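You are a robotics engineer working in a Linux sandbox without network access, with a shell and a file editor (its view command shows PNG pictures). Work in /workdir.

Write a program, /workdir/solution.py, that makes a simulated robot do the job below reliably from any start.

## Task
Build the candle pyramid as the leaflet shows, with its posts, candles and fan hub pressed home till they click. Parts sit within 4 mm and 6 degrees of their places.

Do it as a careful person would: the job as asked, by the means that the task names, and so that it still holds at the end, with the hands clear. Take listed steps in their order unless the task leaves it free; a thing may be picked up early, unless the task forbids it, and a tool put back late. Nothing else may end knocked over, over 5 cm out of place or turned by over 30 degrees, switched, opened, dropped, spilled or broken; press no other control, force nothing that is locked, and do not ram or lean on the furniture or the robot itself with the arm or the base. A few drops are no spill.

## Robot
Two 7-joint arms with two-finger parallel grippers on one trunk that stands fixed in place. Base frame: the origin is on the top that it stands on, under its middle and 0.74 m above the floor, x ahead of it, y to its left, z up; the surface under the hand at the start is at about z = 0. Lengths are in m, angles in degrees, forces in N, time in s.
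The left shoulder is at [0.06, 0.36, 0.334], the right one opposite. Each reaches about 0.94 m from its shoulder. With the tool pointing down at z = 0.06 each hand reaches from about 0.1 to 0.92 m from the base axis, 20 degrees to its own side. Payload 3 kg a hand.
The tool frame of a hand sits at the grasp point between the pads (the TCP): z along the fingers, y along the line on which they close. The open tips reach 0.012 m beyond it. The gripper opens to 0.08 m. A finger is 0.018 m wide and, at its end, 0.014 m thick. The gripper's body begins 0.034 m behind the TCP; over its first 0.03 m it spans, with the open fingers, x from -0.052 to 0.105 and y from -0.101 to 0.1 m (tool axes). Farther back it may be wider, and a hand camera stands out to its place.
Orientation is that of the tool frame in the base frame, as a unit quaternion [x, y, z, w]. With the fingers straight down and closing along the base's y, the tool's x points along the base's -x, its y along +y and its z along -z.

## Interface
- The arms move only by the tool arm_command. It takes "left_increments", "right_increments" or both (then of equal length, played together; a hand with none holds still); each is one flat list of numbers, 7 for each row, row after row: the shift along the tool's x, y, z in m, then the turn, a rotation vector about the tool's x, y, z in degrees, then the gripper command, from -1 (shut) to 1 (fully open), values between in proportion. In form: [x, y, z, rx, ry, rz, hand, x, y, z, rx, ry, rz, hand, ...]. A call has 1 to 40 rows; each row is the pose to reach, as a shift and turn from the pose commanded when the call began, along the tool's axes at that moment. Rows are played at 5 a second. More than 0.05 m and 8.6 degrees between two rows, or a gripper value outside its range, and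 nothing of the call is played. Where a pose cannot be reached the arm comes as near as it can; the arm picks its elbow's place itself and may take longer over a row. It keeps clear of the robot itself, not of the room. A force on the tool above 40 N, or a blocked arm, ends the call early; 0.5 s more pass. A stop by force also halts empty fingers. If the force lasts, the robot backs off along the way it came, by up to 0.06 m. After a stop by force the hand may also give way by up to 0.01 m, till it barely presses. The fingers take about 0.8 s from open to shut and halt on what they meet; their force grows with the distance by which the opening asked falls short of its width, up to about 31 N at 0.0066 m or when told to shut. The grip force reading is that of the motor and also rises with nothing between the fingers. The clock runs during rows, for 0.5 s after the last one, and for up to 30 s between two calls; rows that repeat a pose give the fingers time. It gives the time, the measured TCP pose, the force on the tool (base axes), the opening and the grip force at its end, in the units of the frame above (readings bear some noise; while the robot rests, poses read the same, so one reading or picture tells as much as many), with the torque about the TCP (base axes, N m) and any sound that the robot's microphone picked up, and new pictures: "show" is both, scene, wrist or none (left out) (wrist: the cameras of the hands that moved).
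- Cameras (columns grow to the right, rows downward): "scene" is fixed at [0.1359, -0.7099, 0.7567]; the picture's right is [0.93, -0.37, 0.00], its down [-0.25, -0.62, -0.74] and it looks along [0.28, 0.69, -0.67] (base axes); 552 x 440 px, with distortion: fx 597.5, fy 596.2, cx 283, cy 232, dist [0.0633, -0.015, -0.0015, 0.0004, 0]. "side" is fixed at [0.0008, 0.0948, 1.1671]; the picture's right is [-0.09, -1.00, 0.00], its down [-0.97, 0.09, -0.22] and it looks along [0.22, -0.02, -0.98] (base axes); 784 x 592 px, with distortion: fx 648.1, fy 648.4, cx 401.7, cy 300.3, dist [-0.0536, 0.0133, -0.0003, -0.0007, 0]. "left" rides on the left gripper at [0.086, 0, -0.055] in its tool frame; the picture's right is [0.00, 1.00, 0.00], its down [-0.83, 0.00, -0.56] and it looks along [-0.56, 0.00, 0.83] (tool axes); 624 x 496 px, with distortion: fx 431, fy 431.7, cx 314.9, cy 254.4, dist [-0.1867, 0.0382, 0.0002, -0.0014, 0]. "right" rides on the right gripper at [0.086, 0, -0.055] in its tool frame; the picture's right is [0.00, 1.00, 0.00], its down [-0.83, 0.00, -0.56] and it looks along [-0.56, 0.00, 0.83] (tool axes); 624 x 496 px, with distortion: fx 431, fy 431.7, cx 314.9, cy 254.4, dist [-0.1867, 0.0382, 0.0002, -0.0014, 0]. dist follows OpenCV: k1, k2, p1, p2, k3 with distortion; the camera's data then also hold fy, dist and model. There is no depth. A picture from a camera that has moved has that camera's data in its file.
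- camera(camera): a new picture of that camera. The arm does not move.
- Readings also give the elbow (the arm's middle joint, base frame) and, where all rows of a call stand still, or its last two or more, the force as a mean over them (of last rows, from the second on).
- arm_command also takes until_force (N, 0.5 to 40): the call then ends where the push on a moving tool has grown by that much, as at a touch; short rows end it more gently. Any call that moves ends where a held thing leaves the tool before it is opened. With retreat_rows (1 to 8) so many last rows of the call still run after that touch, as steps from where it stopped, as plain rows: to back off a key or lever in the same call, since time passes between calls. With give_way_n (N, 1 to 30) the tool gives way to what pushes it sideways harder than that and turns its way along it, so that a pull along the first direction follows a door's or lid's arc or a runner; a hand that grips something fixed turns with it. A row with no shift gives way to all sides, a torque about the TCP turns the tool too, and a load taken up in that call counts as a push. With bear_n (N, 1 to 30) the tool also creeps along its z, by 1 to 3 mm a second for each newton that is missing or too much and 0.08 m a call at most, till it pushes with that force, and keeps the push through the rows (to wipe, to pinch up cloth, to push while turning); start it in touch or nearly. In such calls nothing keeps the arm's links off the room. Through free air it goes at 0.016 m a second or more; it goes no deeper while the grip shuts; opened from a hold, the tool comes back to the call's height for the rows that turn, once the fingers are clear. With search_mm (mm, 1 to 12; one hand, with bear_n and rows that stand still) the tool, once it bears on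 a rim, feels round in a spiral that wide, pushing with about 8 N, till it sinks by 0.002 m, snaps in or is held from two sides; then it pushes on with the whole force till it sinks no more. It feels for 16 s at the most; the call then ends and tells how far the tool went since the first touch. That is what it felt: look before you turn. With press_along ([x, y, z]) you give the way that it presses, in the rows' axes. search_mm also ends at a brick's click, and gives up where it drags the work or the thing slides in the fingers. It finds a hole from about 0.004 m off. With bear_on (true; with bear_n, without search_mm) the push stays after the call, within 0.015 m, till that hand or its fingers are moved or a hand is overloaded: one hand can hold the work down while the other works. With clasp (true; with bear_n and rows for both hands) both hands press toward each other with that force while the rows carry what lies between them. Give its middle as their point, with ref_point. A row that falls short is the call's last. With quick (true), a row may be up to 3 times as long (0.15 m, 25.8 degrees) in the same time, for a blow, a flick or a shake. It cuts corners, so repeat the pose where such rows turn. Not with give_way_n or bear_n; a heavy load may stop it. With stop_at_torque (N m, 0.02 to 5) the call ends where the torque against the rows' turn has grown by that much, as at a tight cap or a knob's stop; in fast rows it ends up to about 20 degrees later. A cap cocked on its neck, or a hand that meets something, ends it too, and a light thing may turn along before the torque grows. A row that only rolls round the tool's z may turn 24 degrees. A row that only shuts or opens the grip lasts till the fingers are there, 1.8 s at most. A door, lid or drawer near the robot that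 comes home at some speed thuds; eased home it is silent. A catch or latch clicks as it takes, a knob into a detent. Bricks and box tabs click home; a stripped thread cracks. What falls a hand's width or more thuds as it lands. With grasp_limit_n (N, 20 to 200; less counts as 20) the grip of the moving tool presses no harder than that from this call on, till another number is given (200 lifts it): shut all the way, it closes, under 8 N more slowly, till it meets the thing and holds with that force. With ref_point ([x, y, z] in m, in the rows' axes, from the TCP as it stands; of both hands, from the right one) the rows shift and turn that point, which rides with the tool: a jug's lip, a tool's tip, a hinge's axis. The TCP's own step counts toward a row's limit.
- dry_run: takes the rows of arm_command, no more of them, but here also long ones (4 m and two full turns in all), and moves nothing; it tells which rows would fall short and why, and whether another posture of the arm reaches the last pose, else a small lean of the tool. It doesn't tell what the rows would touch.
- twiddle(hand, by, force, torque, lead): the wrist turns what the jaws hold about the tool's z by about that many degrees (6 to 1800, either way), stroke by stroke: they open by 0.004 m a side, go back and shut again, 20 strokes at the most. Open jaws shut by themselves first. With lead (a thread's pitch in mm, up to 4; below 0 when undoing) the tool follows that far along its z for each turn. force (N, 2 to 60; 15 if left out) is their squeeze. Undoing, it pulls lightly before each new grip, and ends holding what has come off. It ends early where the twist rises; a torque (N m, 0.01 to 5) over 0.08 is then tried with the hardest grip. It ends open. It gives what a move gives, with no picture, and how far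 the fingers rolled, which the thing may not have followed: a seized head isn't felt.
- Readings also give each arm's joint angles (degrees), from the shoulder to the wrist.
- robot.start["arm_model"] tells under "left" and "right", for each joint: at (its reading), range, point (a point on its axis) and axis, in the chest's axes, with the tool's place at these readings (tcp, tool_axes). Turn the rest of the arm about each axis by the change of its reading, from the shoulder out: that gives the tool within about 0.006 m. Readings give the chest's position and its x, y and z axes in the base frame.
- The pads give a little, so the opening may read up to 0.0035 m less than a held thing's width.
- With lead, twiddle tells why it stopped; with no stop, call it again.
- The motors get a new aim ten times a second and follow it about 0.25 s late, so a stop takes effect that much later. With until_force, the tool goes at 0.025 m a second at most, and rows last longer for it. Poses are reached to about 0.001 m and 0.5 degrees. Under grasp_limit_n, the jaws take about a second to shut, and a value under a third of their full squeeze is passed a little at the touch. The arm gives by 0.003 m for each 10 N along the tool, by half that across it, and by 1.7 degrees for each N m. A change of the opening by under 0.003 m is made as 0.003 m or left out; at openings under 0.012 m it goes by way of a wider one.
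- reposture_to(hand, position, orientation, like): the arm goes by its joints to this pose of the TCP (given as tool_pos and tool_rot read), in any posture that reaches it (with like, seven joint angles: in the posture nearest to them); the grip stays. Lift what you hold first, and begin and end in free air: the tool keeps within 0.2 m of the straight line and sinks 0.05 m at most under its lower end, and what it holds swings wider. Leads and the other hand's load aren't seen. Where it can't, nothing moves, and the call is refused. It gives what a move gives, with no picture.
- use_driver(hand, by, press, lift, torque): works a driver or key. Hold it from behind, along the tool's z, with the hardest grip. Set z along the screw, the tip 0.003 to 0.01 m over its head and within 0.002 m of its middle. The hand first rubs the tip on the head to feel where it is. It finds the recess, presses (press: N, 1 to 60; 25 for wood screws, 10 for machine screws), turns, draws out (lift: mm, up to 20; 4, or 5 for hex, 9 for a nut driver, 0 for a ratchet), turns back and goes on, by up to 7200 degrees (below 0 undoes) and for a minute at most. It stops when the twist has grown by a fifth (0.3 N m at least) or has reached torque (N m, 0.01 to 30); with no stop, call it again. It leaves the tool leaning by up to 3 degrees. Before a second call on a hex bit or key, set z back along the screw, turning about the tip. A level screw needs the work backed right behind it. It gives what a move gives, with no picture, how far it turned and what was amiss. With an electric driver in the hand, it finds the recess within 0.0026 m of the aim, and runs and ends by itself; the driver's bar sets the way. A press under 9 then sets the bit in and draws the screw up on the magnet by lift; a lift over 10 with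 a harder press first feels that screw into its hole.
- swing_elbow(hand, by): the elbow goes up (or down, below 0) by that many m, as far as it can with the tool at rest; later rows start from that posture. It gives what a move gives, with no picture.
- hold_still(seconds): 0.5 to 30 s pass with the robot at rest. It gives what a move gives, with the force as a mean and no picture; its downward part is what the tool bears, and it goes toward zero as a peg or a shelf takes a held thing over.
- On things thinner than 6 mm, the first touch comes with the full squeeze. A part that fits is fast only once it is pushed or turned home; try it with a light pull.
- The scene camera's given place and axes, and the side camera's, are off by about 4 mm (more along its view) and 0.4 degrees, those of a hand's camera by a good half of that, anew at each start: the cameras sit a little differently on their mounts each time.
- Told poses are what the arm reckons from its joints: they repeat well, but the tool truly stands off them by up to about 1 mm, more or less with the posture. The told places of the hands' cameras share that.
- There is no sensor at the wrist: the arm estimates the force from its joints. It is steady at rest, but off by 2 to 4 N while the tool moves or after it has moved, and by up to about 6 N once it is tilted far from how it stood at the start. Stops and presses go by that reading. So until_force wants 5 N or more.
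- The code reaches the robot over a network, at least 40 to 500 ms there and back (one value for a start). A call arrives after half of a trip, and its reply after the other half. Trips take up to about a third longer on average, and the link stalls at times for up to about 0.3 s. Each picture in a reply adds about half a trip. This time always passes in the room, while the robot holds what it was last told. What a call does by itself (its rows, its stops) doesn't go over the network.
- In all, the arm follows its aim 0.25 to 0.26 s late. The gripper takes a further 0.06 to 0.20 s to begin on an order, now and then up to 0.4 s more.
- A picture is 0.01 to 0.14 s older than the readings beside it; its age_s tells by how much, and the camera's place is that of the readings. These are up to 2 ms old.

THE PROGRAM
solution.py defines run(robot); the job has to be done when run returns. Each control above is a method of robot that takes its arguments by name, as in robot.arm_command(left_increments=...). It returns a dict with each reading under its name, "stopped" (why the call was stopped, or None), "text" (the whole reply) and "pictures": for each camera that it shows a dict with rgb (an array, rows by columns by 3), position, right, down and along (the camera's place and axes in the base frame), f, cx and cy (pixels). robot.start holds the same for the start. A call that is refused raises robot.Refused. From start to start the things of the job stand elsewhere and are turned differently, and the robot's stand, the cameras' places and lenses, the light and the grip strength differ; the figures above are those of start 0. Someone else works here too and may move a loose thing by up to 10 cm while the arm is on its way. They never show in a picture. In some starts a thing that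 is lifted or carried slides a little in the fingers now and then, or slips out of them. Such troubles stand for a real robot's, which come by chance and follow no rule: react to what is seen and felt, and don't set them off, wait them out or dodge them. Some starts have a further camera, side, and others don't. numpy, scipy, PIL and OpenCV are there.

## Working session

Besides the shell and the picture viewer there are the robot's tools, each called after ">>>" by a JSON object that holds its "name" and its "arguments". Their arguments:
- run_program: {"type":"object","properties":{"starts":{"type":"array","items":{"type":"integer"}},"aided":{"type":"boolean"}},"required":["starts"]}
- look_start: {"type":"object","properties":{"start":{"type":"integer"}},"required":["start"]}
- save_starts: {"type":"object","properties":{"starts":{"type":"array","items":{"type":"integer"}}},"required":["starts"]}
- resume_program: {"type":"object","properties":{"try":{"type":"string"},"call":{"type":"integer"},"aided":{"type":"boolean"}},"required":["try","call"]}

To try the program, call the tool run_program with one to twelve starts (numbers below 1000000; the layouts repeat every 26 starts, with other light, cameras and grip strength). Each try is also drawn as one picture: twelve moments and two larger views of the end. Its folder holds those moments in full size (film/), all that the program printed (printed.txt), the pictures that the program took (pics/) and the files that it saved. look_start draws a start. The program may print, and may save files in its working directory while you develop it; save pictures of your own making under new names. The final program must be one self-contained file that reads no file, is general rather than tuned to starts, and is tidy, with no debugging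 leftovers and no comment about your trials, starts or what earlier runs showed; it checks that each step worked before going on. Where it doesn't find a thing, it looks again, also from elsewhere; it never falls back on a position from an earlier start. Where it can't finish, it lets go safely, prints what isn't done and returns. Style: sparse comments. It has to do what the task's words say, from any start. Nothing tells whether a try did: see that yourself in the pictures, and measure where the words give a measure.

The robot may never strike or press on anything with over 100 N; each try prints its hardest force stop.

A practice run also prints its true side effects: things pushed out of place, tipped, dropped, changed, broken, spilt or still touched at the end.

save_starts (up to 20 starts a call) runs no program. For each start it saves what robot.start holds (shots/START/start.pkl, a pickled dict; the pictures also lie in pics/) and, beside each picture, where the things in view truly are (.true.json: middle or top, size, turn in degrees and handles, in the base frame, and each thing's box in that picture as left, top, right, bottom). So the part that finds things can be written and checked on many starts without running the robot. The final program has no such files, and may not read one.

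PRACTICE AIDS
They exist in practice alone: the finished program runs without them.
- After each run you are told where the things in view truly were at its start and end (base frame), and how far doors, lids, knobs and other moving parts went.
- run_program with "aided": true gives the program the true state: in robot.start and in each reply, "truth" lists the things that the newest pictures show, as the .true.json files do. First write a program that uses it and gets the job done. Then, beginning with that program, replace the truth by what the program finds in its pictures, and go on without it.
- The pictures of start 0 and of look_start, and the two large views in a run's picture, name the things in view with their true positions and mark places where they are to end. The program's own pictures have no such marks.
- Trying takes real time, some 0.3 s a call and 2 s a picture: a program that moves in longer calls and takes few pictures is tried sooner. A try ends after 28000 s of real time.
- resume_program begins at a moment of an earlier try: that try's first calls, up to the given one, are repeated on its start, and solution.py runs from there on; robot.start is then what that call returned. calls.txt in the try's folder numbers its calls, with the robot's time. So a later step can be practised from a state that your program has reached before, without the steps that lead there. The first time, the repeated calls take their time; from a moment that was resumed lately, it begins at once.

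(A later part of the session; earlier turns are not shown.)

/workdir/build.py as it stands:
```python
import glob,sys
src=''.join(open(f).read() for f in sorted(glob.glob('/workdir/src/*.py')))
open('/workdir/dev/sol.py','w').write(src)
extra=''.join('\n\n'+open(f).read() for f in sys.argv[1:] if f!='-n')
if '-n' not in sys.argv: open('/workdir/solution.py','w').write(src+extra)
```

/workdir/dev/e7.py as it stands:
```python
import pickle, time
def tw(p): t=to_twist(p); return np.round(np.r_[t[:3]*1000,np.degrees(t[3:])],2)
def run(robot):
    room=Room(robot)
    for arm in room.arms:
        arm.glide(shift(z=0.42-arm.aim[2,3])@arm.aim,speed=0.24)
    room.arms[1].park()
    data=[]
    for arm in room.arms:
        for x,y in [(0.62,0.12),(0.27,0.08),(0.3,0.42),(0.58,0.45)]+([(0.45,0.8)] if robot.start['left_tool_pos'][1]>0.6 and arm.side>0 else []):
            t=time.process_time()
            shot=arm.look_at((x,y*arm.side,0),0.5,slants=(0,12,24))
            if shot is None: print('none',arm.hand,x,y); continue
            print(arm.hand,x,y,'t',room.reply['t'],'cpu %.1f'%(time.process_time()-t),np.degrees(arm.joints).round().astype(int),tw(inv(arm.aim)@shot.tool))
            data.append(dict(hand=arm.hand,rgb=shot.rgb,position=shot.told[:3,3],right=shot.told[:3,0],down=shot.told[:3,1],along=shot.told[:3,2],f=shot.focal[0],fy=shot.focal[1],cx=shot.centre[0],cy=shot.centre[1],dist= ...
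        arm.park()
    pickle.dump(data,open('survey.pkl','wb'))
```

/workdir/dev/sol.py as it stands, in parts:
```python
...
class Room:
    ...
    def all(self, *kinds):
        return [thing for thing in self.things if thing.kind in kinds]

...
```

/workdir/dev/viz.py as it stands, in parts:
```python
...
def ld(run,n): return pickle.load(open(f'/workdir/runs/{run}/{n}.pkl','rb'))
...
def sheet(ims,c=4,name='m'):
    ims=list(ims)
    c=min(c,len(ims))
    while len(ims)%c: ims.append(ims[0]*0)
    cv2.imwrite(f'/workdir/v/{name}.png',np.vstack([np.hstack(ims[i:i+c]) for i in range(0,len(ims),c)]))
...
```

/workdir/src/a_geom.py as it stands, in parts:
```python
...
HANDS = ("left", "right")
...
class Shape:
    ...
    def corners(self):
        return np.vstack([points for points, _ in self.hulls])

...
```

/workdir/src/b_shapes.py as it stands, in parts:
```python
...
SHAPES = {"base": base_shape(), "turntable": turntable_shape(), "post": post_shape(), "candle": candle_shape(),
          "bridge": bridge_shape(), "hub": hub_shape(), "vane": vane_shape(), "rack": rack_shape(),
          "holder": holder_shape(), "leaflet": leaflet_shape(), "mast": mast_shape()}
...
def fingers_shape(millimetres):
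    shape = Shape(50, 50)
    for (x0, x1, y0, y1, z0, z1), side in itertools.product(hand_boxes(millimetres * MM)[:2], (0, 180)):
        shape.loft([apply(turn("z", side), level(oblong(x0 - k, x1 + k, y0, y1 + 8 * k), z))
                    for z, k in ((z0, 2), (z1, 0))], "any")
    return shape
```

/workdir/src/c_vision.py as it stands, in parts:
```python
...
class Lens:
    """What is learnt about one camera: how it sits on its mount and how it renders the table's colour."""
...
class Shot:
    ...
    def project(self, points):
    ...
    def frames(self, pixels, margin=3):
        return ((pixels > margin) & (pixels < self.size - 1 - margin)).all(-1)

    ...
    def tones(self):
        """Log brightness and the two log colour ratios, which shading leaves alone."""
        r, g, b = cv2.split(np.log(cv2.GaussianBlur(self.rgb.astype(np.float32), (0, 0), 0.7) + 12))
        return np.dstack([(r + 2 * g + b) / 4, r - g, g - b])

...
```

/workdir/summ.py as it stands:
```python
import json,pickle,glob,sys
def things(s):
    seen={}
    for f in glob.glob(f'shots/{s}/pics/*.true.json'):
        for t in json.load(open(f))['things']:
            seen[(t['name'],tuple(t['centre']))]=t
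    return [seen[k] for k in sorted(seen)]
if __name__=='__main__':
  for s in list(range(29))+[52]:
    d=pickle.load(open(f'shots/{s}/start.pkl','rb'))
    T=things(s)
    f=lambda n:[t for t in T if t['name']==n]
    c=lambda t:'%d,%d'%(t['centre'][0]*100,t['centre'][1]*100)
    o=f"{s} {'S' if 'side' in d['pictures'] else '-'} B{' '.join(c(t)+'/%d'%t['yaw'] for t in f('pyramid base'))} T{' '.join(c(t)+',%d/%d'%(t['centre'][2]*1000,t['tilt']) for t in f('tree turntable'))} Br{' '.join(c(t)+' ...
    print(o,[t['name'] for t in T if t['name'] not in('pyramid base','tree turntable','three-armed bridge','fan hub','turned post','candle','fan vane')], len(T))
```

>>> {"name": "run_program", "arguments": {"starts": [0]}}

```text
start 0: the program ran to its end; ended at 32 s after 21 calls; force stops 0; side effects: none; picture: runs/009_start0/film.png
truly, at the start (base frame, m): pyramid base middle [0.377, 0.103, 0.011], turned -88.0 degrees; tree turntable middle [0.13, 0.09, 0.1], turned -61.0 degrees; three-armed bridge middle [0.418, 0.522, 0.011], turned 29.0 degrees; fan vane middle [0.165, -0.053, 0.008], turned 82.0 degrees; fan vane middle [0.358, -0.075, 0.008], turned -129.0 degrees; fan vane middle [0.478, -0.222, 0.008], turned 15.0 degrees; fan vane middle [0.228, -0.268, 0.008], turned 174.0 degrees; fan vane middle [0.549, -0.072, 0.008], turned -23.0 degrees; fan vane middle [0.473, -0.31, 0.008], turned 36.0 degrees; turned post middle [0.341, 0.376, 0.085], turned -87.0 degrees; turned post middle [0.344, 0.326, 0.085], turned -87.0 degrees; turned post middle [0.347, 0.276, 0.085], turned -87.0 degrees; candle middle [0.291, 0.373, 0.049], turned -87.0 degrees; candle middle [0.294, 0.323, 0.049], turned -87.0 degrees; candle middle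 [0.297, 0.273, 0.049], turned -87.0 degrees; fan hub middle [0.254, -0.081, 0.027], turned -69.0 degrees
truly, at the end (base frame, m): pyramid base middle [0.377, 0.103, 0.011], turned -88.0 degrees; tree turntable middle [0.13, 0.09, 0.1], turned -61.0 degrees; three-armed bridge middle [0.418, 0.522, 0.011], turned 29.0 degrees; fan vane middle [0.165, -0.053, 0.008], turned 82.0 degrees; fan vane middle [0.358, -0.075, 0.008], turned -129.0 degrees; fan vane middle [0.478, -0.222, 0.008], turned 15.0 degrees; fan vane middle [0.228, -0.268, 0.008], turned 174.0 degrees; fan vane middle [0.549, -0.072, 0.008], turned -23.0 degrees; fan vane middle [0.473, -0.31, 0.008], turned 36.0 degrees; turned post middle [0.341, 0.376, 0.085], turned -87.0 degrees; turned post middle [0.344, 0.326, 0.085], turned -87.0 degrees; turned post middle [0.347, 0.276, 0.085], turned -87.0 degrees; candle middle [0.291, 0.373, 0.049], turned -87.0 degrees; candle middle [0.294, 0.323, 0.049], turned -87.0 degrees; candle middle [0.297, 0.273, 0.049], turned -87.0 degrees; fan hub middle [0.254, -0.081, 0.027], turned -69.0 degrees
left 0.62 0.12 t 7.8 cpu 0.2 [ 30   9   1  97 -24  92 -39] [-0.01  0.35  0.23  0.1   0.1   0.04]
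left 0.27 0.08 t 10.5 cpu 0.2 [ 35 -24   9 130   0 102 -19] [ 0.19  0.8  -0.29 -0.05  0.04 -0.15]
left 0.3 0.42 t 12.8 cpu 0.2 [-10 -24   2 131  -5 111  -9] [-0.17  0.3  -0.15  0.27 -0.19 -0.24]
left 0.58 0.45 t 15.4 cpu 0.2 [-10   3   1 102  -4 102  -9] [-0.06  0.54  0.04  0.1   0.21  0.11]
right 0.62 0.12 t 22.0 cpu 0.2 [ 18  13  10  92 -26  89 -58] [ 1.72  0.38  0.71 -0.01  0.07  0.15]
right 0.27 0.08 t 24.1 cpu 0.2 [ 35 -24   9 130   0 102 -19] [ 0.52 -0.57  0.71  0.26  0.15 -0.02]
right 0.3 0.42 t 27.1 cpu 0.1 [-10 -24   1 131  -5 111  -9] [-0.64 -0.69  0.59 -0.12  0.11  0.07]
right 0.58 0.45 t 29.7 cpu 0.2 [-10   3   1 102  -4 102  -9] [ 0.64 -1.53  0.04  0.02 -0.03 -0.12]
```

```bash
cd /workdir && cat >> dev/viz.py <<'E'
def survey(run):
    L={h:Lens() for h in HANDS}; out=[]
    for d in ld(run,'survey'):
        s=Shot(d,L[d['hand']]); s.balls=d['balls']; s.blockers=[(fingers_shape(round(d['width']*1000)),s.tool)]; s.hand=d['hand']; out.append(s)
    return out
E
python - <<'E'
import sys; sys.path.insert(0,'/workdir/dev')
from viz import *
S=survey('009_start0')
sheet([cv2.resize(s.rgb[::-1,::-1,::-1],None,fx=.75,fy=.75,interpolation=cv2.INTER_AREA) for s in S],4)
E
```

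```text
(no output)
```

View /workdir/v/m.png

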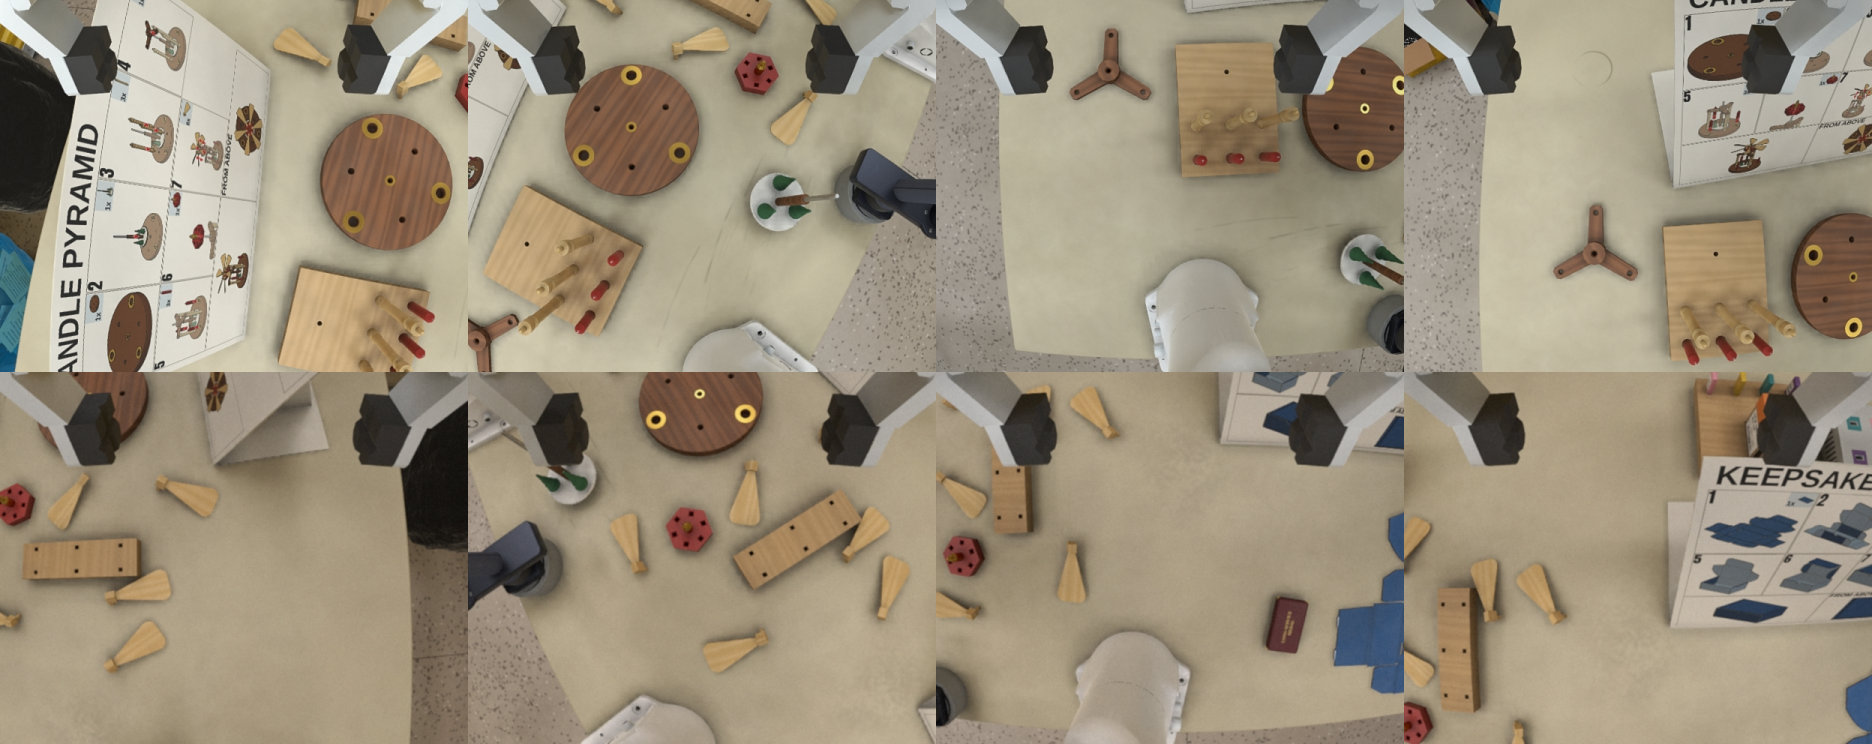

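```bash
cd /workdir && sed -i "s/^            print(arm.hand,x,y,'t'.*$//" dev/e7.py && python build.py dev/e7.py
```

```text
(no output)
```

>>> {"name": "run_program", "arguments": {"starts": [28,30,35,36,38,42,44,46,49]}}

```text
start 28: the program ran to its end; ended at 32 s after 21 calls; force stops 0; side effects: none; picture: runs/010_start28/film.png
truly, at the start (base frame, m): pyramid base middle [0.387, -0.002, 0.011], turned -90.0 degrees; tree turntable middle [0.463, 0.256, 0.09], turned -92.0 degrees; three-armed bridge middle [0.359, 0.375, 0.011], turned 3.0 degrees; fan vane middle [0.168, -0.061, 0.008], turned -147.0 degrees; fan vane middle [0.385, -0.213, 0.03], turned 90.0 degrees; fan vane middle [0.455, -0.213, 0.03], turned 90.0 degrees; fan vane middle [0.54, -0.247, 0.008], turned 106.0 degrees; fan vane middle [0.345, -0.365, 0.008], turned 68.0 degrees; fan vane middle [0.465, -0.34, 0.02], turned 79.0 degrees; turned post middle [0.281, 0.244, 0.085], turned -89.0 degrees; turned post middle [0.282, 0.194, 0.085], turned -89.0 degrees; turned post middle [0.283, 0.144, 0.085], turned -89.0 degrees; candle middle [0.231, 0.243, 0.049], turned -89.0 degrees; candle middle [0.232, 0.193, 0.049], turned -89.0 degrees; candle middle [0.233, 0.143, 0.049], turned -89.0 degrees; fan hub middle [0.22, -0.186, 0.027], turned -129.0 degrees
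truly, at the end (base frame, m): pyramid base middle [0.387, -0.002, 0.011], turned -90.0 degrees; tree turntable middle [0.463, 0.256, 0.09], turned -92.0 degrees; three-armed bridge middle [0.359, 0.375, 0.011], turned 3.0 degrees; fan vane middle [0.168, -0.061, 0.008], turned -147.0 degrees; fan vane middle [0.385, -0.213, 0.03], turned 90.0 degrees; fan vane middle [0.455, -0.213, 0.03], turned 90.0 degrees; fan vane middle [0.54, -0.247, 0.008], turned 106.0 degrees; fan vane middle [0.345, -0.365, 0.008], turned 68.0 degrees; fan vane middle [0.465, -0.34, 0.02], turned 79.0 degrees; turned post middle [0.281, 0.244, 0.085], turned -89.0 degrees; turned post middle [0.282, 0.194, 0.085], turned -89.0 degrees; turned post middle [0.283, 0.144, 0.085], turned -89.0 degrees; candle middle [0.231, 0.243, 0.049], turned -89.0 degrees; candle middle [0.232, 0.193, 0.049], turned -89.0 degrees; candle middle [0.233, 0.143, 0.049], turned -89.0 degrees; fan hub middle [0.22, -0.186, 0.027], turned -129.0 degrees

start 30: the program ran to its end; ended at 29 s after 21 calls; force stops 0; side effects: none; picture: runs/010_start30/film.png
truly, at the start (base frame, m): pyramid base middle [0.448, 0.076, 0.011], turned 90.0 degrees; tree turntable middle [0.755, -0.098, 0.1], turned -72.0 degrees; three-armed bridge middle [0.53, -0.409, 0.011], turned -16.0 degrees; fan vane middle [0.669, 0.266, 0.008], turned -59.0 degrees; fan vane middle [0.418, 0.471, 0.008], turned 172.0 degrees; fan vane middle [0.341, 0.405, 0.008], turned -94.0 degrees; fan vane middle [0.625, 0.404, 0.008], turned 5.0 degrees; fan vane middle [0.451, 0.267, 0.008], turned 0.0 degrees; fan vane middle [0.292, 0.299, 0.008], turned 162.0 degrees; turned post middle [0.493, -0.25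, 0.085], turned 101.0 degrees; turned post middle [0.484, -0.201, 0.085], turned 101.0 degrees; turned post middle [0.474, -0.152, 0.085], turned 101.0 degrees; candle middle [0.543, -0.24, 0.049], turned 101.0 degrees; candle middle [0.533, -0.191, 0.049], turned 101.0 degrees; candle middle [0.523, -0.142, 0.049], turned 101.0 degrees; fan hub middle [0.718, 0.056, 0.027], turned -78.0 degrees
truly, at the end (base frame, m): pyramid base middle [0.448, 0.076, 0.011], turned 90.0 degrees; tree turntable middle [0.755, -0.098, 0.1], turned -72.0 degrees; three-armed bridge middle [0.53, -0.409, 0.011], turned -16.0 degrees; fan vane middle [0.669, 0.266, 0.008], turned -59.0 degrees; fan vane middle [0.418, 0.471, 0.008], turned 172.0 degrees; fan vane middle [0.341, 0.405, 0.008], turned -94.0 degrees; fan vane middle [0.625, 0.404, 0.008], turned 5.0 degrees; fan vane middle [0.451, 0.267, 0.008], turned 0.0 degrees; fan vane middle [0.292, 0.299, 0.008], turned 162.0 degrees; turned post middle [0.493, -0.25, 0.085], turned 101.0 degrees; turned post middle [0.484, -0.201, 0.085], turned 101.0 degrees; turned post middle [0.474, -0.152, 0.085], turned 101.0 degrees; candle middle [0.543, -0.24, 0.049], turned 101.0 degrees; candle middle [0.533, -0.191, 0.049], turned 101.0 degrees; candle middle [0.523, -0.142, 0.049], turned 101.0 degrees; fan hub middle [0.718, 0.056, 0.027], turned -78.0 degrees

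start 35: the program ran to its end; ended at 30 s after 21 calls; force stops 0; side effects: none; picture: runs/010_start35/film.png
truly, at the start (base frame, m): pyramid base middle [0.599, -0.073, 0.011], turned -170.0 degrees; tree turntable middle [0.465, -0.287, 0.104], turned 108.0 degrees; three-armed bridge middle [0.586, -0.472, 0.011], turned 57.0 degrees; fan vane middle [0.599, 0.299, 0.008], turned 94.0 degrees; fan vane middle [0.295, 0.193, 0.008], turned -160.0 degrees; fan vane middle [0.453, 0.118, 0.008], turned 123.0 degrees; fan vane middle [0.535, 0.287, 0.03], turned 90.0 degrees; fan vane middle [0.465, 0.287, 0.03], turned 90.0 degrees; fan vane middle [0.363, 0.323, 0.008], turned -155.0 degrees; turned post middle [0.543, -0.34, 0.085], turned 88.0 degrees; turned post middle [0.545, -0.29, 0.085], turned 88.0 degrees; turned post middle [0.547, -0.24, 0.085], turned 88.0 degrees; candle middle [0.593, -0.342, 0.049], turned 88.0 degrees; candle middle [0.595, -0.292, 0.049], turned 88.0 degrees; candle middle [0.597, -0.242, 0.049], turned 88.0 degrees; fan hub middle [0.623, 0.148, 0.027], turned 64.0 degrees
truly, at the end (base frame, m): pyramid base middle [0.599, -0.073, 0.011], turned -170.0 degrees; tree turntable middle [0.465, -0.287, 0.104], turned 108.0 degrees; three-armed bridge middle [0.586, -0.472, 0.011], turned 57.0 degrees; fan vane middle [0.599, 0.299, 0.008], turned 94.0 degrees; fan vane middle [0.295, 0.193, 0.008], turned -160.0 degrees; fan vane middle [0.453, 0.118, 0.008], turned 123.0 degrees; fan vane middle [0.535, 0.287, 0.03], turned 90.0 degrees; fan vane middle [0.465, 0.287, 0.03], turned 90.0 degrees; fan vane middle [0.363, 0.323, 0.008], turned -155.0 degrees; turned post middle [0.543, -0.34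, 0.085], turned 88.0 degrees; turned post middle [0.545, -0.29, 0.085], turned 88.0 degrees; turned post middle [0.547, -0.24, 0.085], turned 88.0 degrees; candle middle [0.593, -0.342, 0.049], turned 88.0 degrees; candle middle [0.595, -0.292, 0.049], turned 88.0 degrees; candle middle [0.597, -0.242, 0.049], turned 88.0 degrees; fan hub middle [0.623, 0.148, 0.027], turned 64.0 degrees

start 36: the program ran to its end; ended at 32 s after 21 calls; force stops 0; side effects: none; picture: runs/010_start36/film.png
truly, at the start (base frame, m): pyramid base middle [0.349, 0.006, 0.011], turned -89.0 degrees; tree turntable middle [0.474, 0.249, 0.09], turned -138.0 degrees; three-armed bridge middle [0.305, 0.48, 0.011], turned 25.0 degrees; fan vane middle [0.516, -0.422, 0.008], turned -113.0 degrees; fan vane middle [0.383, -0.171, 0.008], turned 34.0 degrees; fan vane middle [0.54, -0.225, 0.008], turned 146.0 degrees; fan vane middle [0.145, 0.022, 0.008], turned 75.0 degrees; fan vane middle [0.271, -0.265, 0.021], turned -61.0 degrees; fan vane middle [0.266, -0.396, 0.008], turned -155.0 degrees; turned post middle [0.267, 0.309, 0.085], turned -90.0 degrees; turned post middle [0.267, 0.259, 0.085], turned -90.0 degrees; turned post middle [0.267, 0.209, 0.085], turned -90.0 degrees; candle middle [0.217, 0.309, 0.049], turned -90.0 degrees; candle middle [0.217, 0.259, 0.049], turned -90.0 degrees; candle middle [0.217, 0.209, 0.049], turned -90.0 degrees; fan hub middle [0.157, -0.226, 0.027], turned -117.0 degrees
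truly, at the end (base frame, m): pyramid base middle [0.349, 0.006, 0.011], turned -89.0 degrees; tree turntable middle [0.474, 0.249, 0.09], turned -138.0 degrees; three-armed bridge middle [0.305, 0.48, 0.011], turned 25.0 degrees; fan vane middle [0.516, -0.422, 0.008], turned -113.0 degrees; fan vane middle [0.383, -0.171, 0.008], turned 34.0 degrees; fan vane middle [0.54, -0.225, 0.008], turned 146.0 degrees; fan vane middle [0.145, 0.022, 0.008], turned 75.0 degrees; fan vane middle [0.271, -0.265, 0.021], turned -61.0 degrees; fan vane middle [0.266, -0.396, 0.008], turned -155.0 degrees; turned post middle [0.267, 0.309, 0.085], turned -90.0 degrees; turned post middle [0.267, 0.259, 0.085], turned -90.0 degrees; turned post middle [0.267, 0.209, 0.085], turned -90.0 degrees; candle middle [0.217, 0.309, 0.049], turned -90.0 degrees; candle middle [0.217, 0.259, 0.049], turned -90.0 degrees; candle middle [0.217, 0.209, 0.049], turned -90.0 degrees; fan hub middle [0.157, -0.226, 0.027], turned -117.0 degrees

start 38: the program ran to its end; ended at 35 s after 25 calls; force stops 0; side effects: none; picture: runs/010_start38/film.png
truly, at the start (base frame, m): pyramid base middle [0.29, 0.489, 0.011], turned 92.0 degrees; tree turntable middle [0.331, 0.688, 0.104], turned -73.0 degrees; three-armed bridge middle [0.584, 0.927, 0.011], turned -6.0 degrees; fan vane middle [0.214, 0.191, 0.008], turned -69.0 degrees; fan vane middle [0.49, 0.255, 0.009], turned 96.0 degrees; fan vane middle [0.55, 0.234, 0.008], turned 84.0 degrees; fan vane middle [0.288, 0.123, 0.008], turned -94.0 degrees; fan vane middle [0.363, 0.176, 0.03], turned -88.0 degrees; fan vane middle [0.521, 0.118, 0.008], turned -39.0 degrees; turned post middle [0.254, 0.743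, 0.085], turned -93.0 degrees; turned post middle [0.251, 0.693, 0.085], turned -93.0 degrees; turned post middle [0.248, 0.643, 0.085], turned -93.0 degrees; candle middle [0.204, 0.746, 0.049], turned -93.0 degrees; candle middle [0.201, 0.696, 0.049], turned -93.0 degrees; candle middle [0.198, 0.646, 0.049], turned -93.0 degrees; fan hub middle [0.284, 0.326, 0.027], turned -107.0 degrees
truly, at the end (base frame, m): pyramid base middle [0.29, 0.489, 0.011], turned 92.0 degrees; tree turntable middle [0.331, 0.688, 0.104], turned -73.0 degrees; three-armed bridge middle [0.584, 0.927, 0.011], turned -6.0 degrees; fan vane middle [0.214, 0.191, 0.008], turned -69.0 degrees; fan vane middle [0.49, 0.255, 0.009], turned 96.0 degrees; fan vane middle [0.55, 0.234, 0.008], turned 84.0 degrees; fan vane middle [0.288, 0.123, 0.008], turned -94.0 degrees; fan vane middle [0.363, 0.176, 0.03], turned -88.0 degrees; fan vane middle [0.521, 0.118, 0.008], turned -39.0 degrees; turned post middle [0.254, 0.743, 0.085], turned -93.0 degrees; turned post middle [0.251, 0.693, 0.085], turned -93.0 degrees; turned post middle [0.248, 0.643, 0.085], turned -93.0 degrees; candle middle [0.204, 0.746, 0.049], turned -93.0 degrees; candle middle [0.201, 0.696, 0.049], turned -93.0 degrees; candle middle [0.198, 0.646, 0.049], turned -93.0 degrees; fan hub middle [0.284, 0.326, 0.027], turned -107.0 degrees

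start 42: the program ran to its end; ended at 38 s after 21 calls; force stops 0; side effects: none; picture: runs/010_start42/film.png
truly, at the start (base frame, m): pyramid base middle [0.363, 0.003, 0.011], turned -94.0 degrees; tree turntable middle [0.371, 0.383, 0.09], turned 101.0 degrees; three-armed bridge middle [0.304, 0.476, 0.011], turned 0.0 degrees; fan vane middle [0.229, -0.323, 0.008], turned 104.0 degrees; fan vane middle [0.452, -0.193, 0.008], turned -135.0 degrees; fan vane middle [0.541, -0.253, 0.008], turned 91.0 degrees; fan vane middle [0.249, -0.182, 0.008], turned 176.0 degrees; fan vane middle [0.338, -0.33, 0.008], turned 134.0 degrees; fan vane middle [0.48, -0.423, 0.008], turned 160.0 degrees; turned post middle [0.259, 0.296, 0.085], turned -106.0 degrees; turned post middle [0.246, 0.248, 0.085], turned -106.0 degrees; turned post middle [0.233, 0.2, 0.085], turned -106.0 degrees; candle middle [0.211, 0.31, 0.049], turned -106.0 degrees; candle middle [0.198, 0.261, 0.049], turned -106.0 degrees; candle middle [0.184, 0.213, 0.049], turned -106.0 degrees; fan hub middle [0.107, -0.082, 0.027], turned 66.0 degrees
truly, at the end (base frame, m): pyramid base middle [0.363, 0.003, 0.011], turned -94.0 degrees; tree turntable middle [0.371, 0.383, 0.09], turned 101.0 degrees; three-armed bridge middle [0.304, 0.476, 0.011], turned 0.0 degrees; fan vane middle [0.229, -0.323, 0.008], turned 104.0 degrees; fan vane middle [0.452, -0.193, 0.008], turned -135.0 degrees; fan vane middle [0.541, -0.253, 0.008], turned 91.0 degrees; fan vane middle [0.249, -0.182, 0.008], turned 176.0 degrees; fan vane middle [0.338, -0.33, 0.008], turned 134.0 degrees; fan vane middle [0.48, -0.423, 0.008], turned 160.0 degrees; turned post middle [0.259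, 0.296, 0.085], turned -106.0 degrees; turned post middle [0.246, 0.248, 0.085], turned -106.0 degrees; turned post middle [0.233, 0.2, 0.085], turned -106.0 degrees; candle middle [0.211, 0.31, 0.049], turned -106.0 degrees; candle middle [0.198, 0.261, 0.049], turned -106.0 degrees; candle middle [0.184, 0.213, 0.049], turned -106.0 degrees; fan hub middle [0.107, -0.082, 0.027], turned 66.0 degrees

start 44: the program ran to its end; ended at 29 s after 21 calls; force stops 0; side effects: none; picture: runs/010_start44/film.png
truly, at the start (base frame, m): pyramid base middle [0.49, -0.05, 0.011], turned 90.0 degrees; tree turntable middle [0.514, -0.387, 0.09], turned 20.0 degrees; three-armed bridge middle [0.4, -0.473, 0.011], turned -175.0 degrees; fan vane middle [0.437, 0.321, 0.008], turned 84.0 degrees; fan vane middle [0.346, 0.112, 0.008], turned -163.0 degrees; fan vane middle [0.325, 0.288, 0.008], turned -120.0 degrees; fan vane middle [0.504, 0.111, 0.008], turned -92.0 degrees; fan vane middle [0.644, 0.116, 0.008], turned 178.0 degrees; fan vane middle [0.621, 0.274, 0.008], turned 176.0 degrees; turned post middle [0.62, -0.316, 0.085], turned 78.0 degrees; turned post middle [0.631, -0.267, 0.085], turned 78.0 degrees; turned post middle [0.641, -0.218, 0.085], turned 78.0 degrees; candle middle [0.669, -0.326, 0.049], turned 78.0 degrees; candle middle [0.68, -0.277, 0.049], turned 78.0 degrees; candle middle [0.69, -0.228, 0.049], turned 78.0 degrees; fan hub middle [0.692, -0.082, 0.027], turned 143.0 degrees
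truly, at the end (base frame, m): pyramid base middle [0.49, -0.05, 0.011], turned 90.0 degrees; tree turntable middle [0.514, -0.387, 0.09], turned 20.0 degrees; three-armed bridge middle [0.4, -0.473, 0.011], turned -175.0 degrees; fan vane middle [0.437, 0.321, 0.008], turned 84.0 degrees; fan vane middle [0.346, 0.112, 0.008], turned -163.0 degrees; fan vane middle [0.325, 0.288, 0.008], turned -120.0 degrees; fan vane middle [0.504, 0.111, 0.008], turned -92.0 degrees; fan vane middle [0.644, 0.116, 0.008], turned 178.0 degrees; fan vane middle [0.621, 0.274, 0.008], turned 176.0 degrees; turned post middle [0.62, -0.316, 0.085], turned 78.0 degrees; turned post middle [0.631, -0.267, 0.085], turned 78.0 degrees; turned post middle [0.641, -0.218, 0.085], turned 78.0 degrees; candle middle [0.669, -0.326, 0.049], turned 78.0 degrees; candle middle [0.68, -0.277, 0.049], turned 78.0 degrees; candle middle [0.69, -0.228, 0.049], turned 78.0 degrees; fan hub middle [0.692, -0.082, 0.027], turned 143.0 degrees

start 46: the program ran to its end; ended at 29 s after 21 calls; force stops 0; side effects: none; picture: runs/010_start46/film.png
truly, at the start (base frame, m): pyramid base middle [0.388, -0.086, 0.011], turned 82.0 degrees; tree turntable middle [0.483, 0.267, 0.1], turned 10.0 degrees; three-armed bridge middle [0.333, 0.295, 0.011], turned -20.0 degrees; fan vane middle [0.29, -0.302, 0.03], turned 97.0 degrees; fan vane middle [0.157, -0.171, 0.008], turned 92.0 degrees; fan vane middle [0.546, -0.37, 0.008], turned 170.0 degrees; fan vane middle [0.306, -0.425, 0.03], turned -83.0 degrees; fan vane middle [0.459, -0.522, 0.008], turned -47.0 degrees; fan vane middle [0.208, -0.427, 0.008], turned -58.0 degrees; turned post middle [0.36, 0.171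, 0.085], turned -91.0 degrees; turned post middle [0.359, 0.121, 0.085], turned -91.0 degrees; turned post middle [0.358, 0.071, 0.085], turned -91.0 degrees; candle middle [0.31, 0.172, 0.049], turned -91.0 degrees; candle middle [0.309, 0.122, 0.049], turned -91.0 degrees; candle middle [0.308, 0.072, 0.049], turned -91.0 degrees; fan hub middle [0.45, -0.255, 0.027], turned 8.0 degrees
truly, at the end (base frame, m): pyramid base middle [0.388, -0.086, 0.011], turned 82.0 degrees; tree turntable middle [0.483, 0.267, 0.1], turned 10.0 degrees; three-armed bridge middle [0.333, 0.295, 0.011], turned -20.0 degrees; fan vane middle [0.29, -0.302, 0.03], turned 97.0 degrees; fan vane middle [0.157, -0.171, 0.008], turned 92.0 degrees; fan vane middle [0.546, -0.37, 0.008], turned 170.0 degrees; fan vane middle [0.306, -0.425, 0.03], turned -83.0 degrees; fan vane middle [0.459, -0.522, 0.008], turned -47.0 degrees; fan vane middle [0.208, -0.427, 0.008], turned -58.0 degrees; turned post middle [0.36, 0.171, 0.085], turned -91.0 degrees; turned post middle [0.359, 0.121, 0.085], turned -91.0 degrees; turned post middle [0.358, 0.071, 0.085], turned -91.0 degrees; candle middle [0.31, 0.172, 0.049], turned -91.0 degrees; candle middle [0.309, 0.122, 0.049], turned -91.0 degrees; candle middle [0.308, 0.072, 0.049], turned -91.0 degrees; fan hub middle [0.45, -0.255, 0.027], turned 8.0 degrees

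start 49: the program ran to its end; ended at 27 s after 21 calls; force stops 0; side effects: none; picture: runs/010_start49/film.png
truly, at the start (base frame, m): pyramid base middle [0.381, -0.004, 0.011], turned -92.0 degrees; tree turntable middle [0.396, 0.258, 0.104], turned -70.0 degrees; three-armed bridge middle [0.454, 0.442, 0.011], turned 31.0 degrees; fan vane middle [0.144, -0.167, 0.008], turned 178.0 degrees; fan vane middle [0.373, -0.164, 0.008], turned -20.0 degrees; fan vane middle [0.52, -0.172, 0.008], turned 78.0 degrees; fan vane middle [0.261, -0.374, 0.02], turned 52.0 degrees; fan vane middle [0.177, -0.257, 0.008], turned -96.0 degrees; fan vane middle [0.451, -0.417, 0.008], turned 72.0 degrees; turned post middle [0.316, 0.307, 0.085], turned -90.0 degrees; turned post middle [0.316, 0.257, 0.085], turned -90.0 degrees; turned post middle [0.317, 0.207, 0.085], turned -90.0 degrees; candle middle [0.266, 0.307, 0.049], turned -90.0 degrees; candle middle [0.266, 0.257, 0.049], turned -90.0 degrees; candle middle [0.267, 0.207, 0.049], turned -90.0 degrees; fan hub middle [0.156, 0.102, 0.027], turned 93.0 degrees
truly, at the end (base frame, m): pyramid base middle [0.381, -0.004, 0.011], turned -92.0 degrees; tree turntable middle [0.396, 0.258, 0.104], turned -70.0 degrees; three-armed bridge middle [0.454, 0.442, 0.011], turned 31.0 degrees; fan vane middle [0.144, -0.167, 0.008], turned 178.0 degrees; fan vane middle [0.373, -0.164, 0.008], turned -20.0 degrees; fan vane middle [0.52, -0.172, 0.008], turned 78.0 degrees; fan vane middle [0.261, -0.374, 0.02], turned 52.0 degrees; fan vane middle [0.177, -0.257, 0.008], turned -96.0 degrees; fan vane middle [0.451, -0.417, 0.008], turned 72.0 degrees; turned post middle [0.316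, 0.307, 0.085], turned -90.0 degrees; turned post middle [0.316, 0.257, 0.085], turned -90.0 degrees; turned post middle [0.317, 0.207, 0.085], turned -90.0 degrees; candle middle [0.266, 0.307, 0.049], turned -90.0 degrees; candle middle [0.266, 0.257, 0.049], turned -90.0 degrees; candle middle [0.267, 0.207, 0.049], turned -90.0 degrees; fan hub middle [0.156, 0.102, 0.027], turned 93.0 degrees
```

```bash
ls /workdir/runs
```

```text
003_start0
004_start6
005_start8
006_start8
007_start8
008_start8
009_start0
010_start28
010_start30
010_start35
010_start36
010_start38
010_start42
010_start44
010_start46
010_start49
```

```bash
cd /workdir && cat >> dev/viz.py <<'E'
import glob
sys.path.insert(0,'/workdir'); 
import os; os.chdir('/workdir')
from summ import things as _things
NAMES={'pyramid base':'base','tree turntable':'turntable','three-armed bridge':'bridge','fan hub':'hub','turned post':'post','candle':'candle','fan vane':'vane'}
def truth(start): return [(NAMES[t['name']],np.array(t['centre']),t['yaw'],t['tilt']) for t in _things(start%26)]
def surveys(): return [(f.split('/')[-2],int(f.split('start')[1].split('/')[0])) for f in sorted(glob.glob('/workdir/runs/*/survey.pkl'))]
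E
cat > /tmp/t7.py <<'E'
import sys; sys.path.insert(0,'/workdir/dev')
from viz import *
ims=[]
for run,st in surveys():
    S=survey(run); T=truth(st)
    for h in HANDS:
        ss=[s for s in S if s.hand==h]
        allt=np.vstack([s.tones[:360:4,::4].reshape(-1,3) for s in ss])
        sel=allt[(allt[:,2]>.1)&(allt[:,0]>4.6)]; tb=np.median(sel,0)
        for _ in range(3): tb=np.median(allt[(np.abs(allt-tb)<(.3,.04,.05)).all(1)],0)
        near=allt[(np.abs(allt-tb)<(.3,.06,.07)).all(1)]
        o=f'{st} {h[0]} tb {tb} sd {near.std(0)*10}'
        for k,off in (('vane',(0,0,.003)),('base',(.035,0,.011)),('hub',(.014,0,-.009)),):
            v=[]
            for n,c,y,_ in T:
                if n!=k: continue
                for s in ss:
                    p=s.project(c+off)
                    if s.frames(p,10) and p[1]<360: v.append(s.tones[int(p[1])-1:int(p[1])+2,int(p[0])-1:int(p[0])+2].mean((0,1)))
            if v: o+=f' {k[0]} {np.median(v,0)-tb}'
        print(o)
    if st in (28,36,38,42,44,49):
        s=S[5 if st in (28,36,49) else 1]; t=s.tones
        ims.append(s.rgb[::-1,::-1,::-1])
sheet(ims,3)
E
python /tmp/t7.py
```

```text
0 l tb [5.2  0.04 0.14] sd [1.08 0.08 0.24] v [-0.07  0.1   0.2 ] b [-0.54  0.25  0.1 ]
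0 r tb [5.1  0.08 0.17] sd [0.73 0.09 0.18] v [-0.06  0.11  0.2 ] h [-0.65  0.61 -0.11]
28 l tb [5.15 0.07 0.15] sd [1.04 0.09 0.25] v [-0.07  0.12  0.22] b [-0.54  0.26  0.1 ] h [-0.74  0.57 -0.1 ]
28 r tb [5.09 0.04 0.13] sd [0.83 0.09 0.19] v [-0.01  0.11  0.19] h [-0.77  0.66 -0.09]
30 l tb [5.15 0.06 0.16] sd [1.04 0.1  0.23] v [0.   0.11 0.19] b [-0.47  0.25  0.09]
30 r tb [5.09 0.08 0.16] sd [1.25 0.09 0.29]
35 l tb [5.08 0.08 0.18] sd [1.05 0.1  0.22] v [-0.01  0.11  0.2 ] b [-0.48  0.27  0.1 ] h [-0.53  0.55 -0.07]
35 r tb [5.17 0.09 0.18] sd [1.06 0.08 0.28] b [-0.65  0.27  0.12]
36 l tb [5.04 0.08 0.17] sd [1.03 0.08 0.23] v [-0.    0.11  0.2 ] b [-0.52  0.25  0.07] h [-0.94  0.78 -0.04]
36 r tb [5.05 0.06 0.17] sd [0.82 0.08 0.19] v [0.01 0.1  0.18] h [-0.76  0.68 -0.1 ]
38 l tb [5.16 0.05 0.17] sd [1.09 0.09 0.19] v [-0.06  0.12  0.21] b [-0.44  0.26  0.1 ] h [-0.61  0.66 -0.1 ]
38 r tb [5.06 0.07 0.19] sd [0.9  0.11 0.23]
42 l tb [5.09 0.07 0.17] sd [1.13 0.08 0.23] v [0.09 0.1  0.19] b [-0.42  0.25  0.09] h [-0.72  0.66 -0.1 ]
42 r tb [5.09 0.1  0.19] sd [0.75 0.08 0.18] v [0.   0.1  0.17] h [-0.51  0.55 -0.13]
44 l tb [5.11 0.07 0.15] sd [1.06 0.09 0.23] v [0.01 0.11 0.19] b [-0.45  0.25  0.1 ] h [-0.45  0.43 -0.09]
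44 r tb [5.22 0.05 0.13] sd [0.95 0.09 0.28] b [-0.58  0.27  0.12] h [-0.64  0.66 -0.09]
46 l tb [5.12 0.12 0.18] sd [0.95 0.09 0.25] v [-0.12  0.11  0.23] b [-0.55  0.25  0.09]
46 r tb [5.18 0.06 0.17] sd [0.84 0.09 0.21] v [-0.    0.11  0.2 ] b [-0.53  0.25  0.09] h [-0.63  0.61 -0.1 ]
49 l tb [5.15 0.16 0.23] sd [1.08 0.09 0.26] v [-0.13  0.11  0.19] b [-0.52  0.23  0.08] h [-0.89  0.72 -0.09]
49 r tb [5.12 0.06 0.16] sd [0.85 0.08 0.19] v [-0.    0.11  0.18]
```

View /workdir/v/m.png

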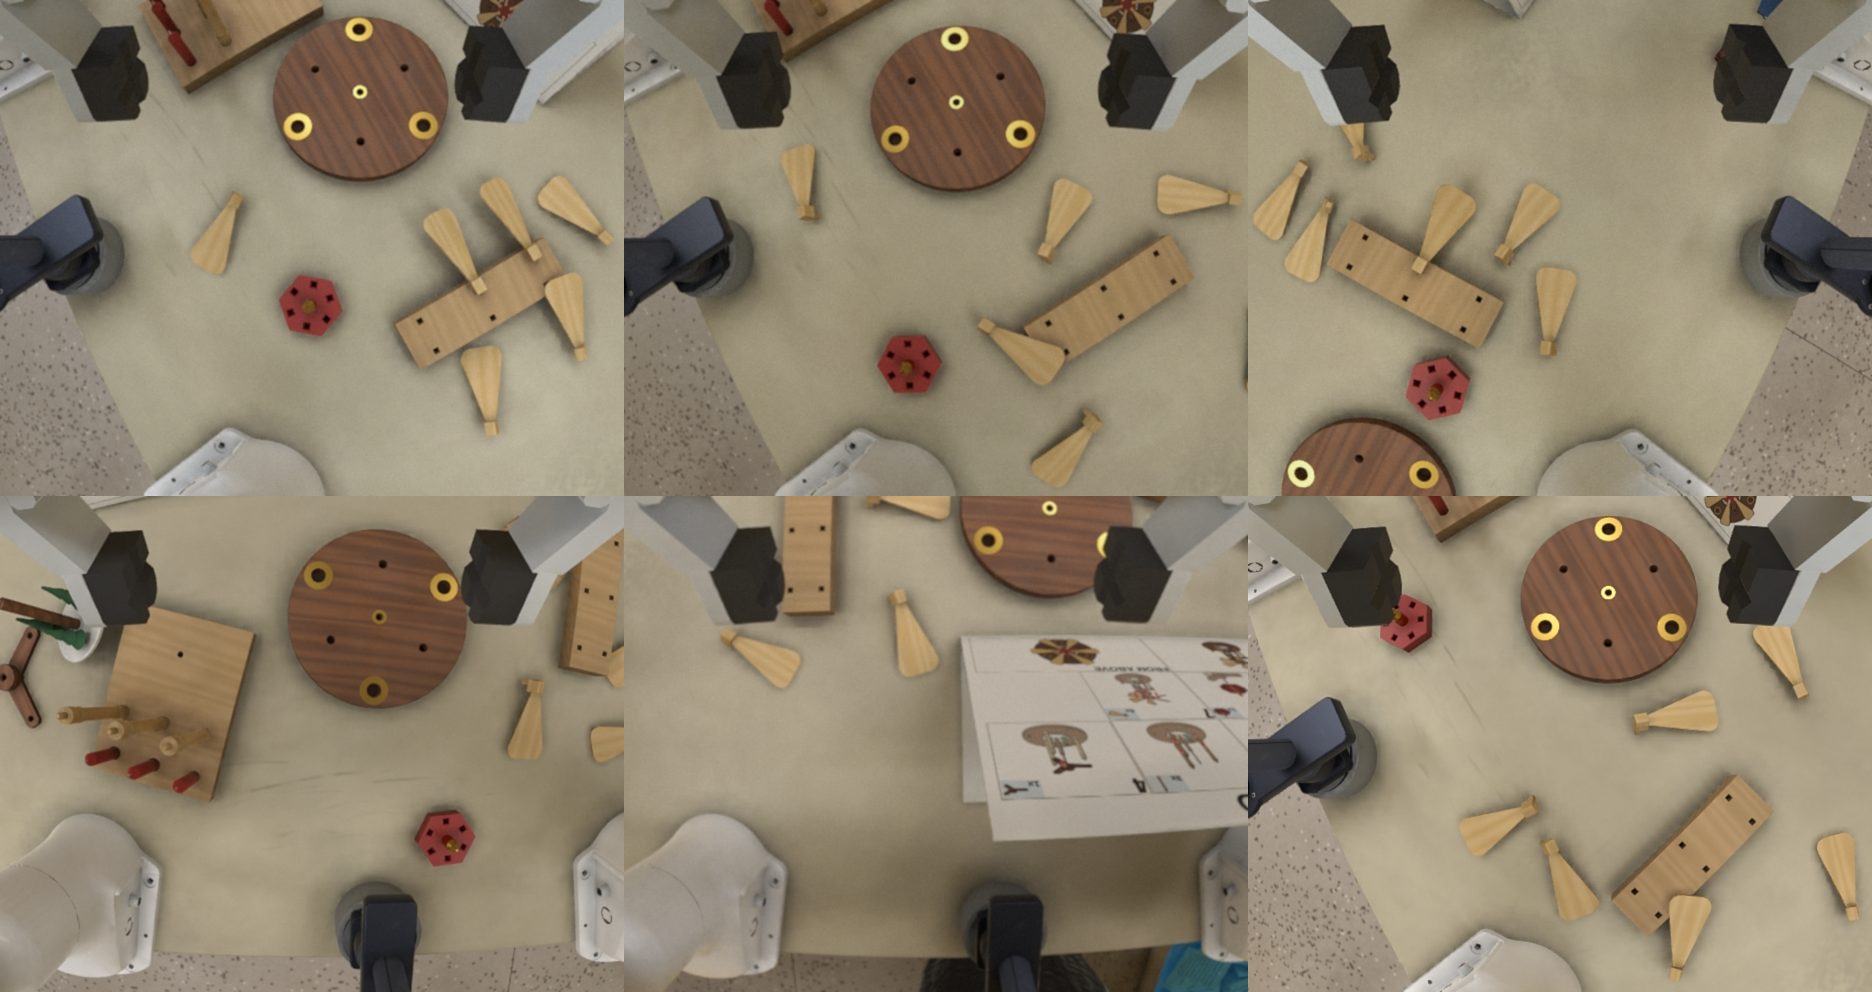

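```bash
cd /workdir && cat > /tmp/t8.py <<'E'
import sys; sys.path.insert(0,'/workdir/dev')
from viz import *
from scipy.spatial import Delaunay
for k in ('vane','hub','bridge','turntable','post','candle'):
    sh=SHAPES[k]; rng=np.random.default_rng(0)
    P=rng.uniform(sh.corners.min(0),sh.corners.max(0),(200000,3)); pl,st=sh.planes
    ins=np.concatenate([(np.maximum.reduceat(p@pl[:,:3].T+pl[:,3],st,axis=1)<0).any(1) for p in np.split(P,20)]); com=P[ins].mean(0)
    H=ConvexHull(sh.corners); E=np.unique(H.equations.round(5),axis=0); seen=set()
    print(k,com*1000,'mid',sh.middle*1000)
    for e in E:
        d=-(e[:3]@com+e[3]); foot=com+e[:3]*d
        if (E[:,:3]@foot+E[:,3]).max()<2e-5:
            up=-e[:3]; pitch=-np.degrees(np.arcsin(up[0])); roll=np.degrees(np.arctan2(up[1],up[2])); tl=np.degrees(np.arccos(up[2]))
            key=(round(tl/2),round(d*500)) 
            if key in seen and k!='vane': continue
            seen.add(key); print('   pitch %.1f roll %.1f tilt %.1f h %.1f'%(pitch,roll,tl,d*1000))
E
python /tmp/t8.py
```

```text
vane [40.82 -0.06  7.31] mid [43.5   0.    4.68]
   pitch -90.0 roll 180.0 tilt 90.0 h 45.8
   pitch -79.7 roll 0.0 tilt 79.7 h 46.4
   pitch 5.4 roll 150.0 tilt 149.6 h 6.7
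   pitch 10.8 roll -30.0 tilt 31.7 h 10.3
   pitch 90.0 roll 0.0 tilt 90.0 h 51.2
hub [ 0.01 -0.04 10.3 ] mid [ 0.  0. 27.]
   pitch -90.0 roll -180.0 tilt 90.0 h 31.0
   pitch -50.3 roll -180.0 tilt 129.7 h 28.8
   pitch -30.0 roll 90.0 tilt 90.0 h 31.0
   pitch -0.0 roll 0.0 tilt 0.0 h 10.3
   pitch 0.0 roll 180.0 tilt 180.0 h 43.7
bridge [ 0.01 -0.05  6.88] mid [-0.   14.67 11.  ]
   pitch -60.0 roll 90.0 tilt 90.0 h 70.5
   pitch -60.0 roll -90.0 tilt 90.0 h 41.2
   pitch -0.0 roll 0.0 tilt 0.0 h 6.9
   pitch 0.0 roll 180.0 tilt 180.0 h 15.1
turntable [ 0.2  -0.34 47.19] mid [  0.   0. 100.]
   pitch -76.3 roll 168.4 tilt 103.4 h 38.0
   pitch -27.8 roll 1.5 tilt 27.8 h 42.8
   pitch 0.0 roll 0.0 tilt 0.0 h 47.2
   pitch -0.0 roll 180.0 tilt 180.0 h 152.8
post [-0.   -0.02 73.72] mid [ 0.   0.  74.5]
   pitch -78.8 roll 90.0 tilt 90.0 h 7.4
   pitch 0.0 roll 0.0 tilt 0.0 h 73.7
   pitch 0.0 roll 180.0 tilt 180.0 h 75.3
candle [ 0.   -0.01 36.46] mid [ 0.  0. 39.]
   pitch -78.8 roll 90.0 tilt 90.0 h 6.9
   pitch 0.0 roll -0.0 tilt 0.0 h 36.5
   pitch 0.0 roll 180.0 tilt 180.0 h 41.5
```

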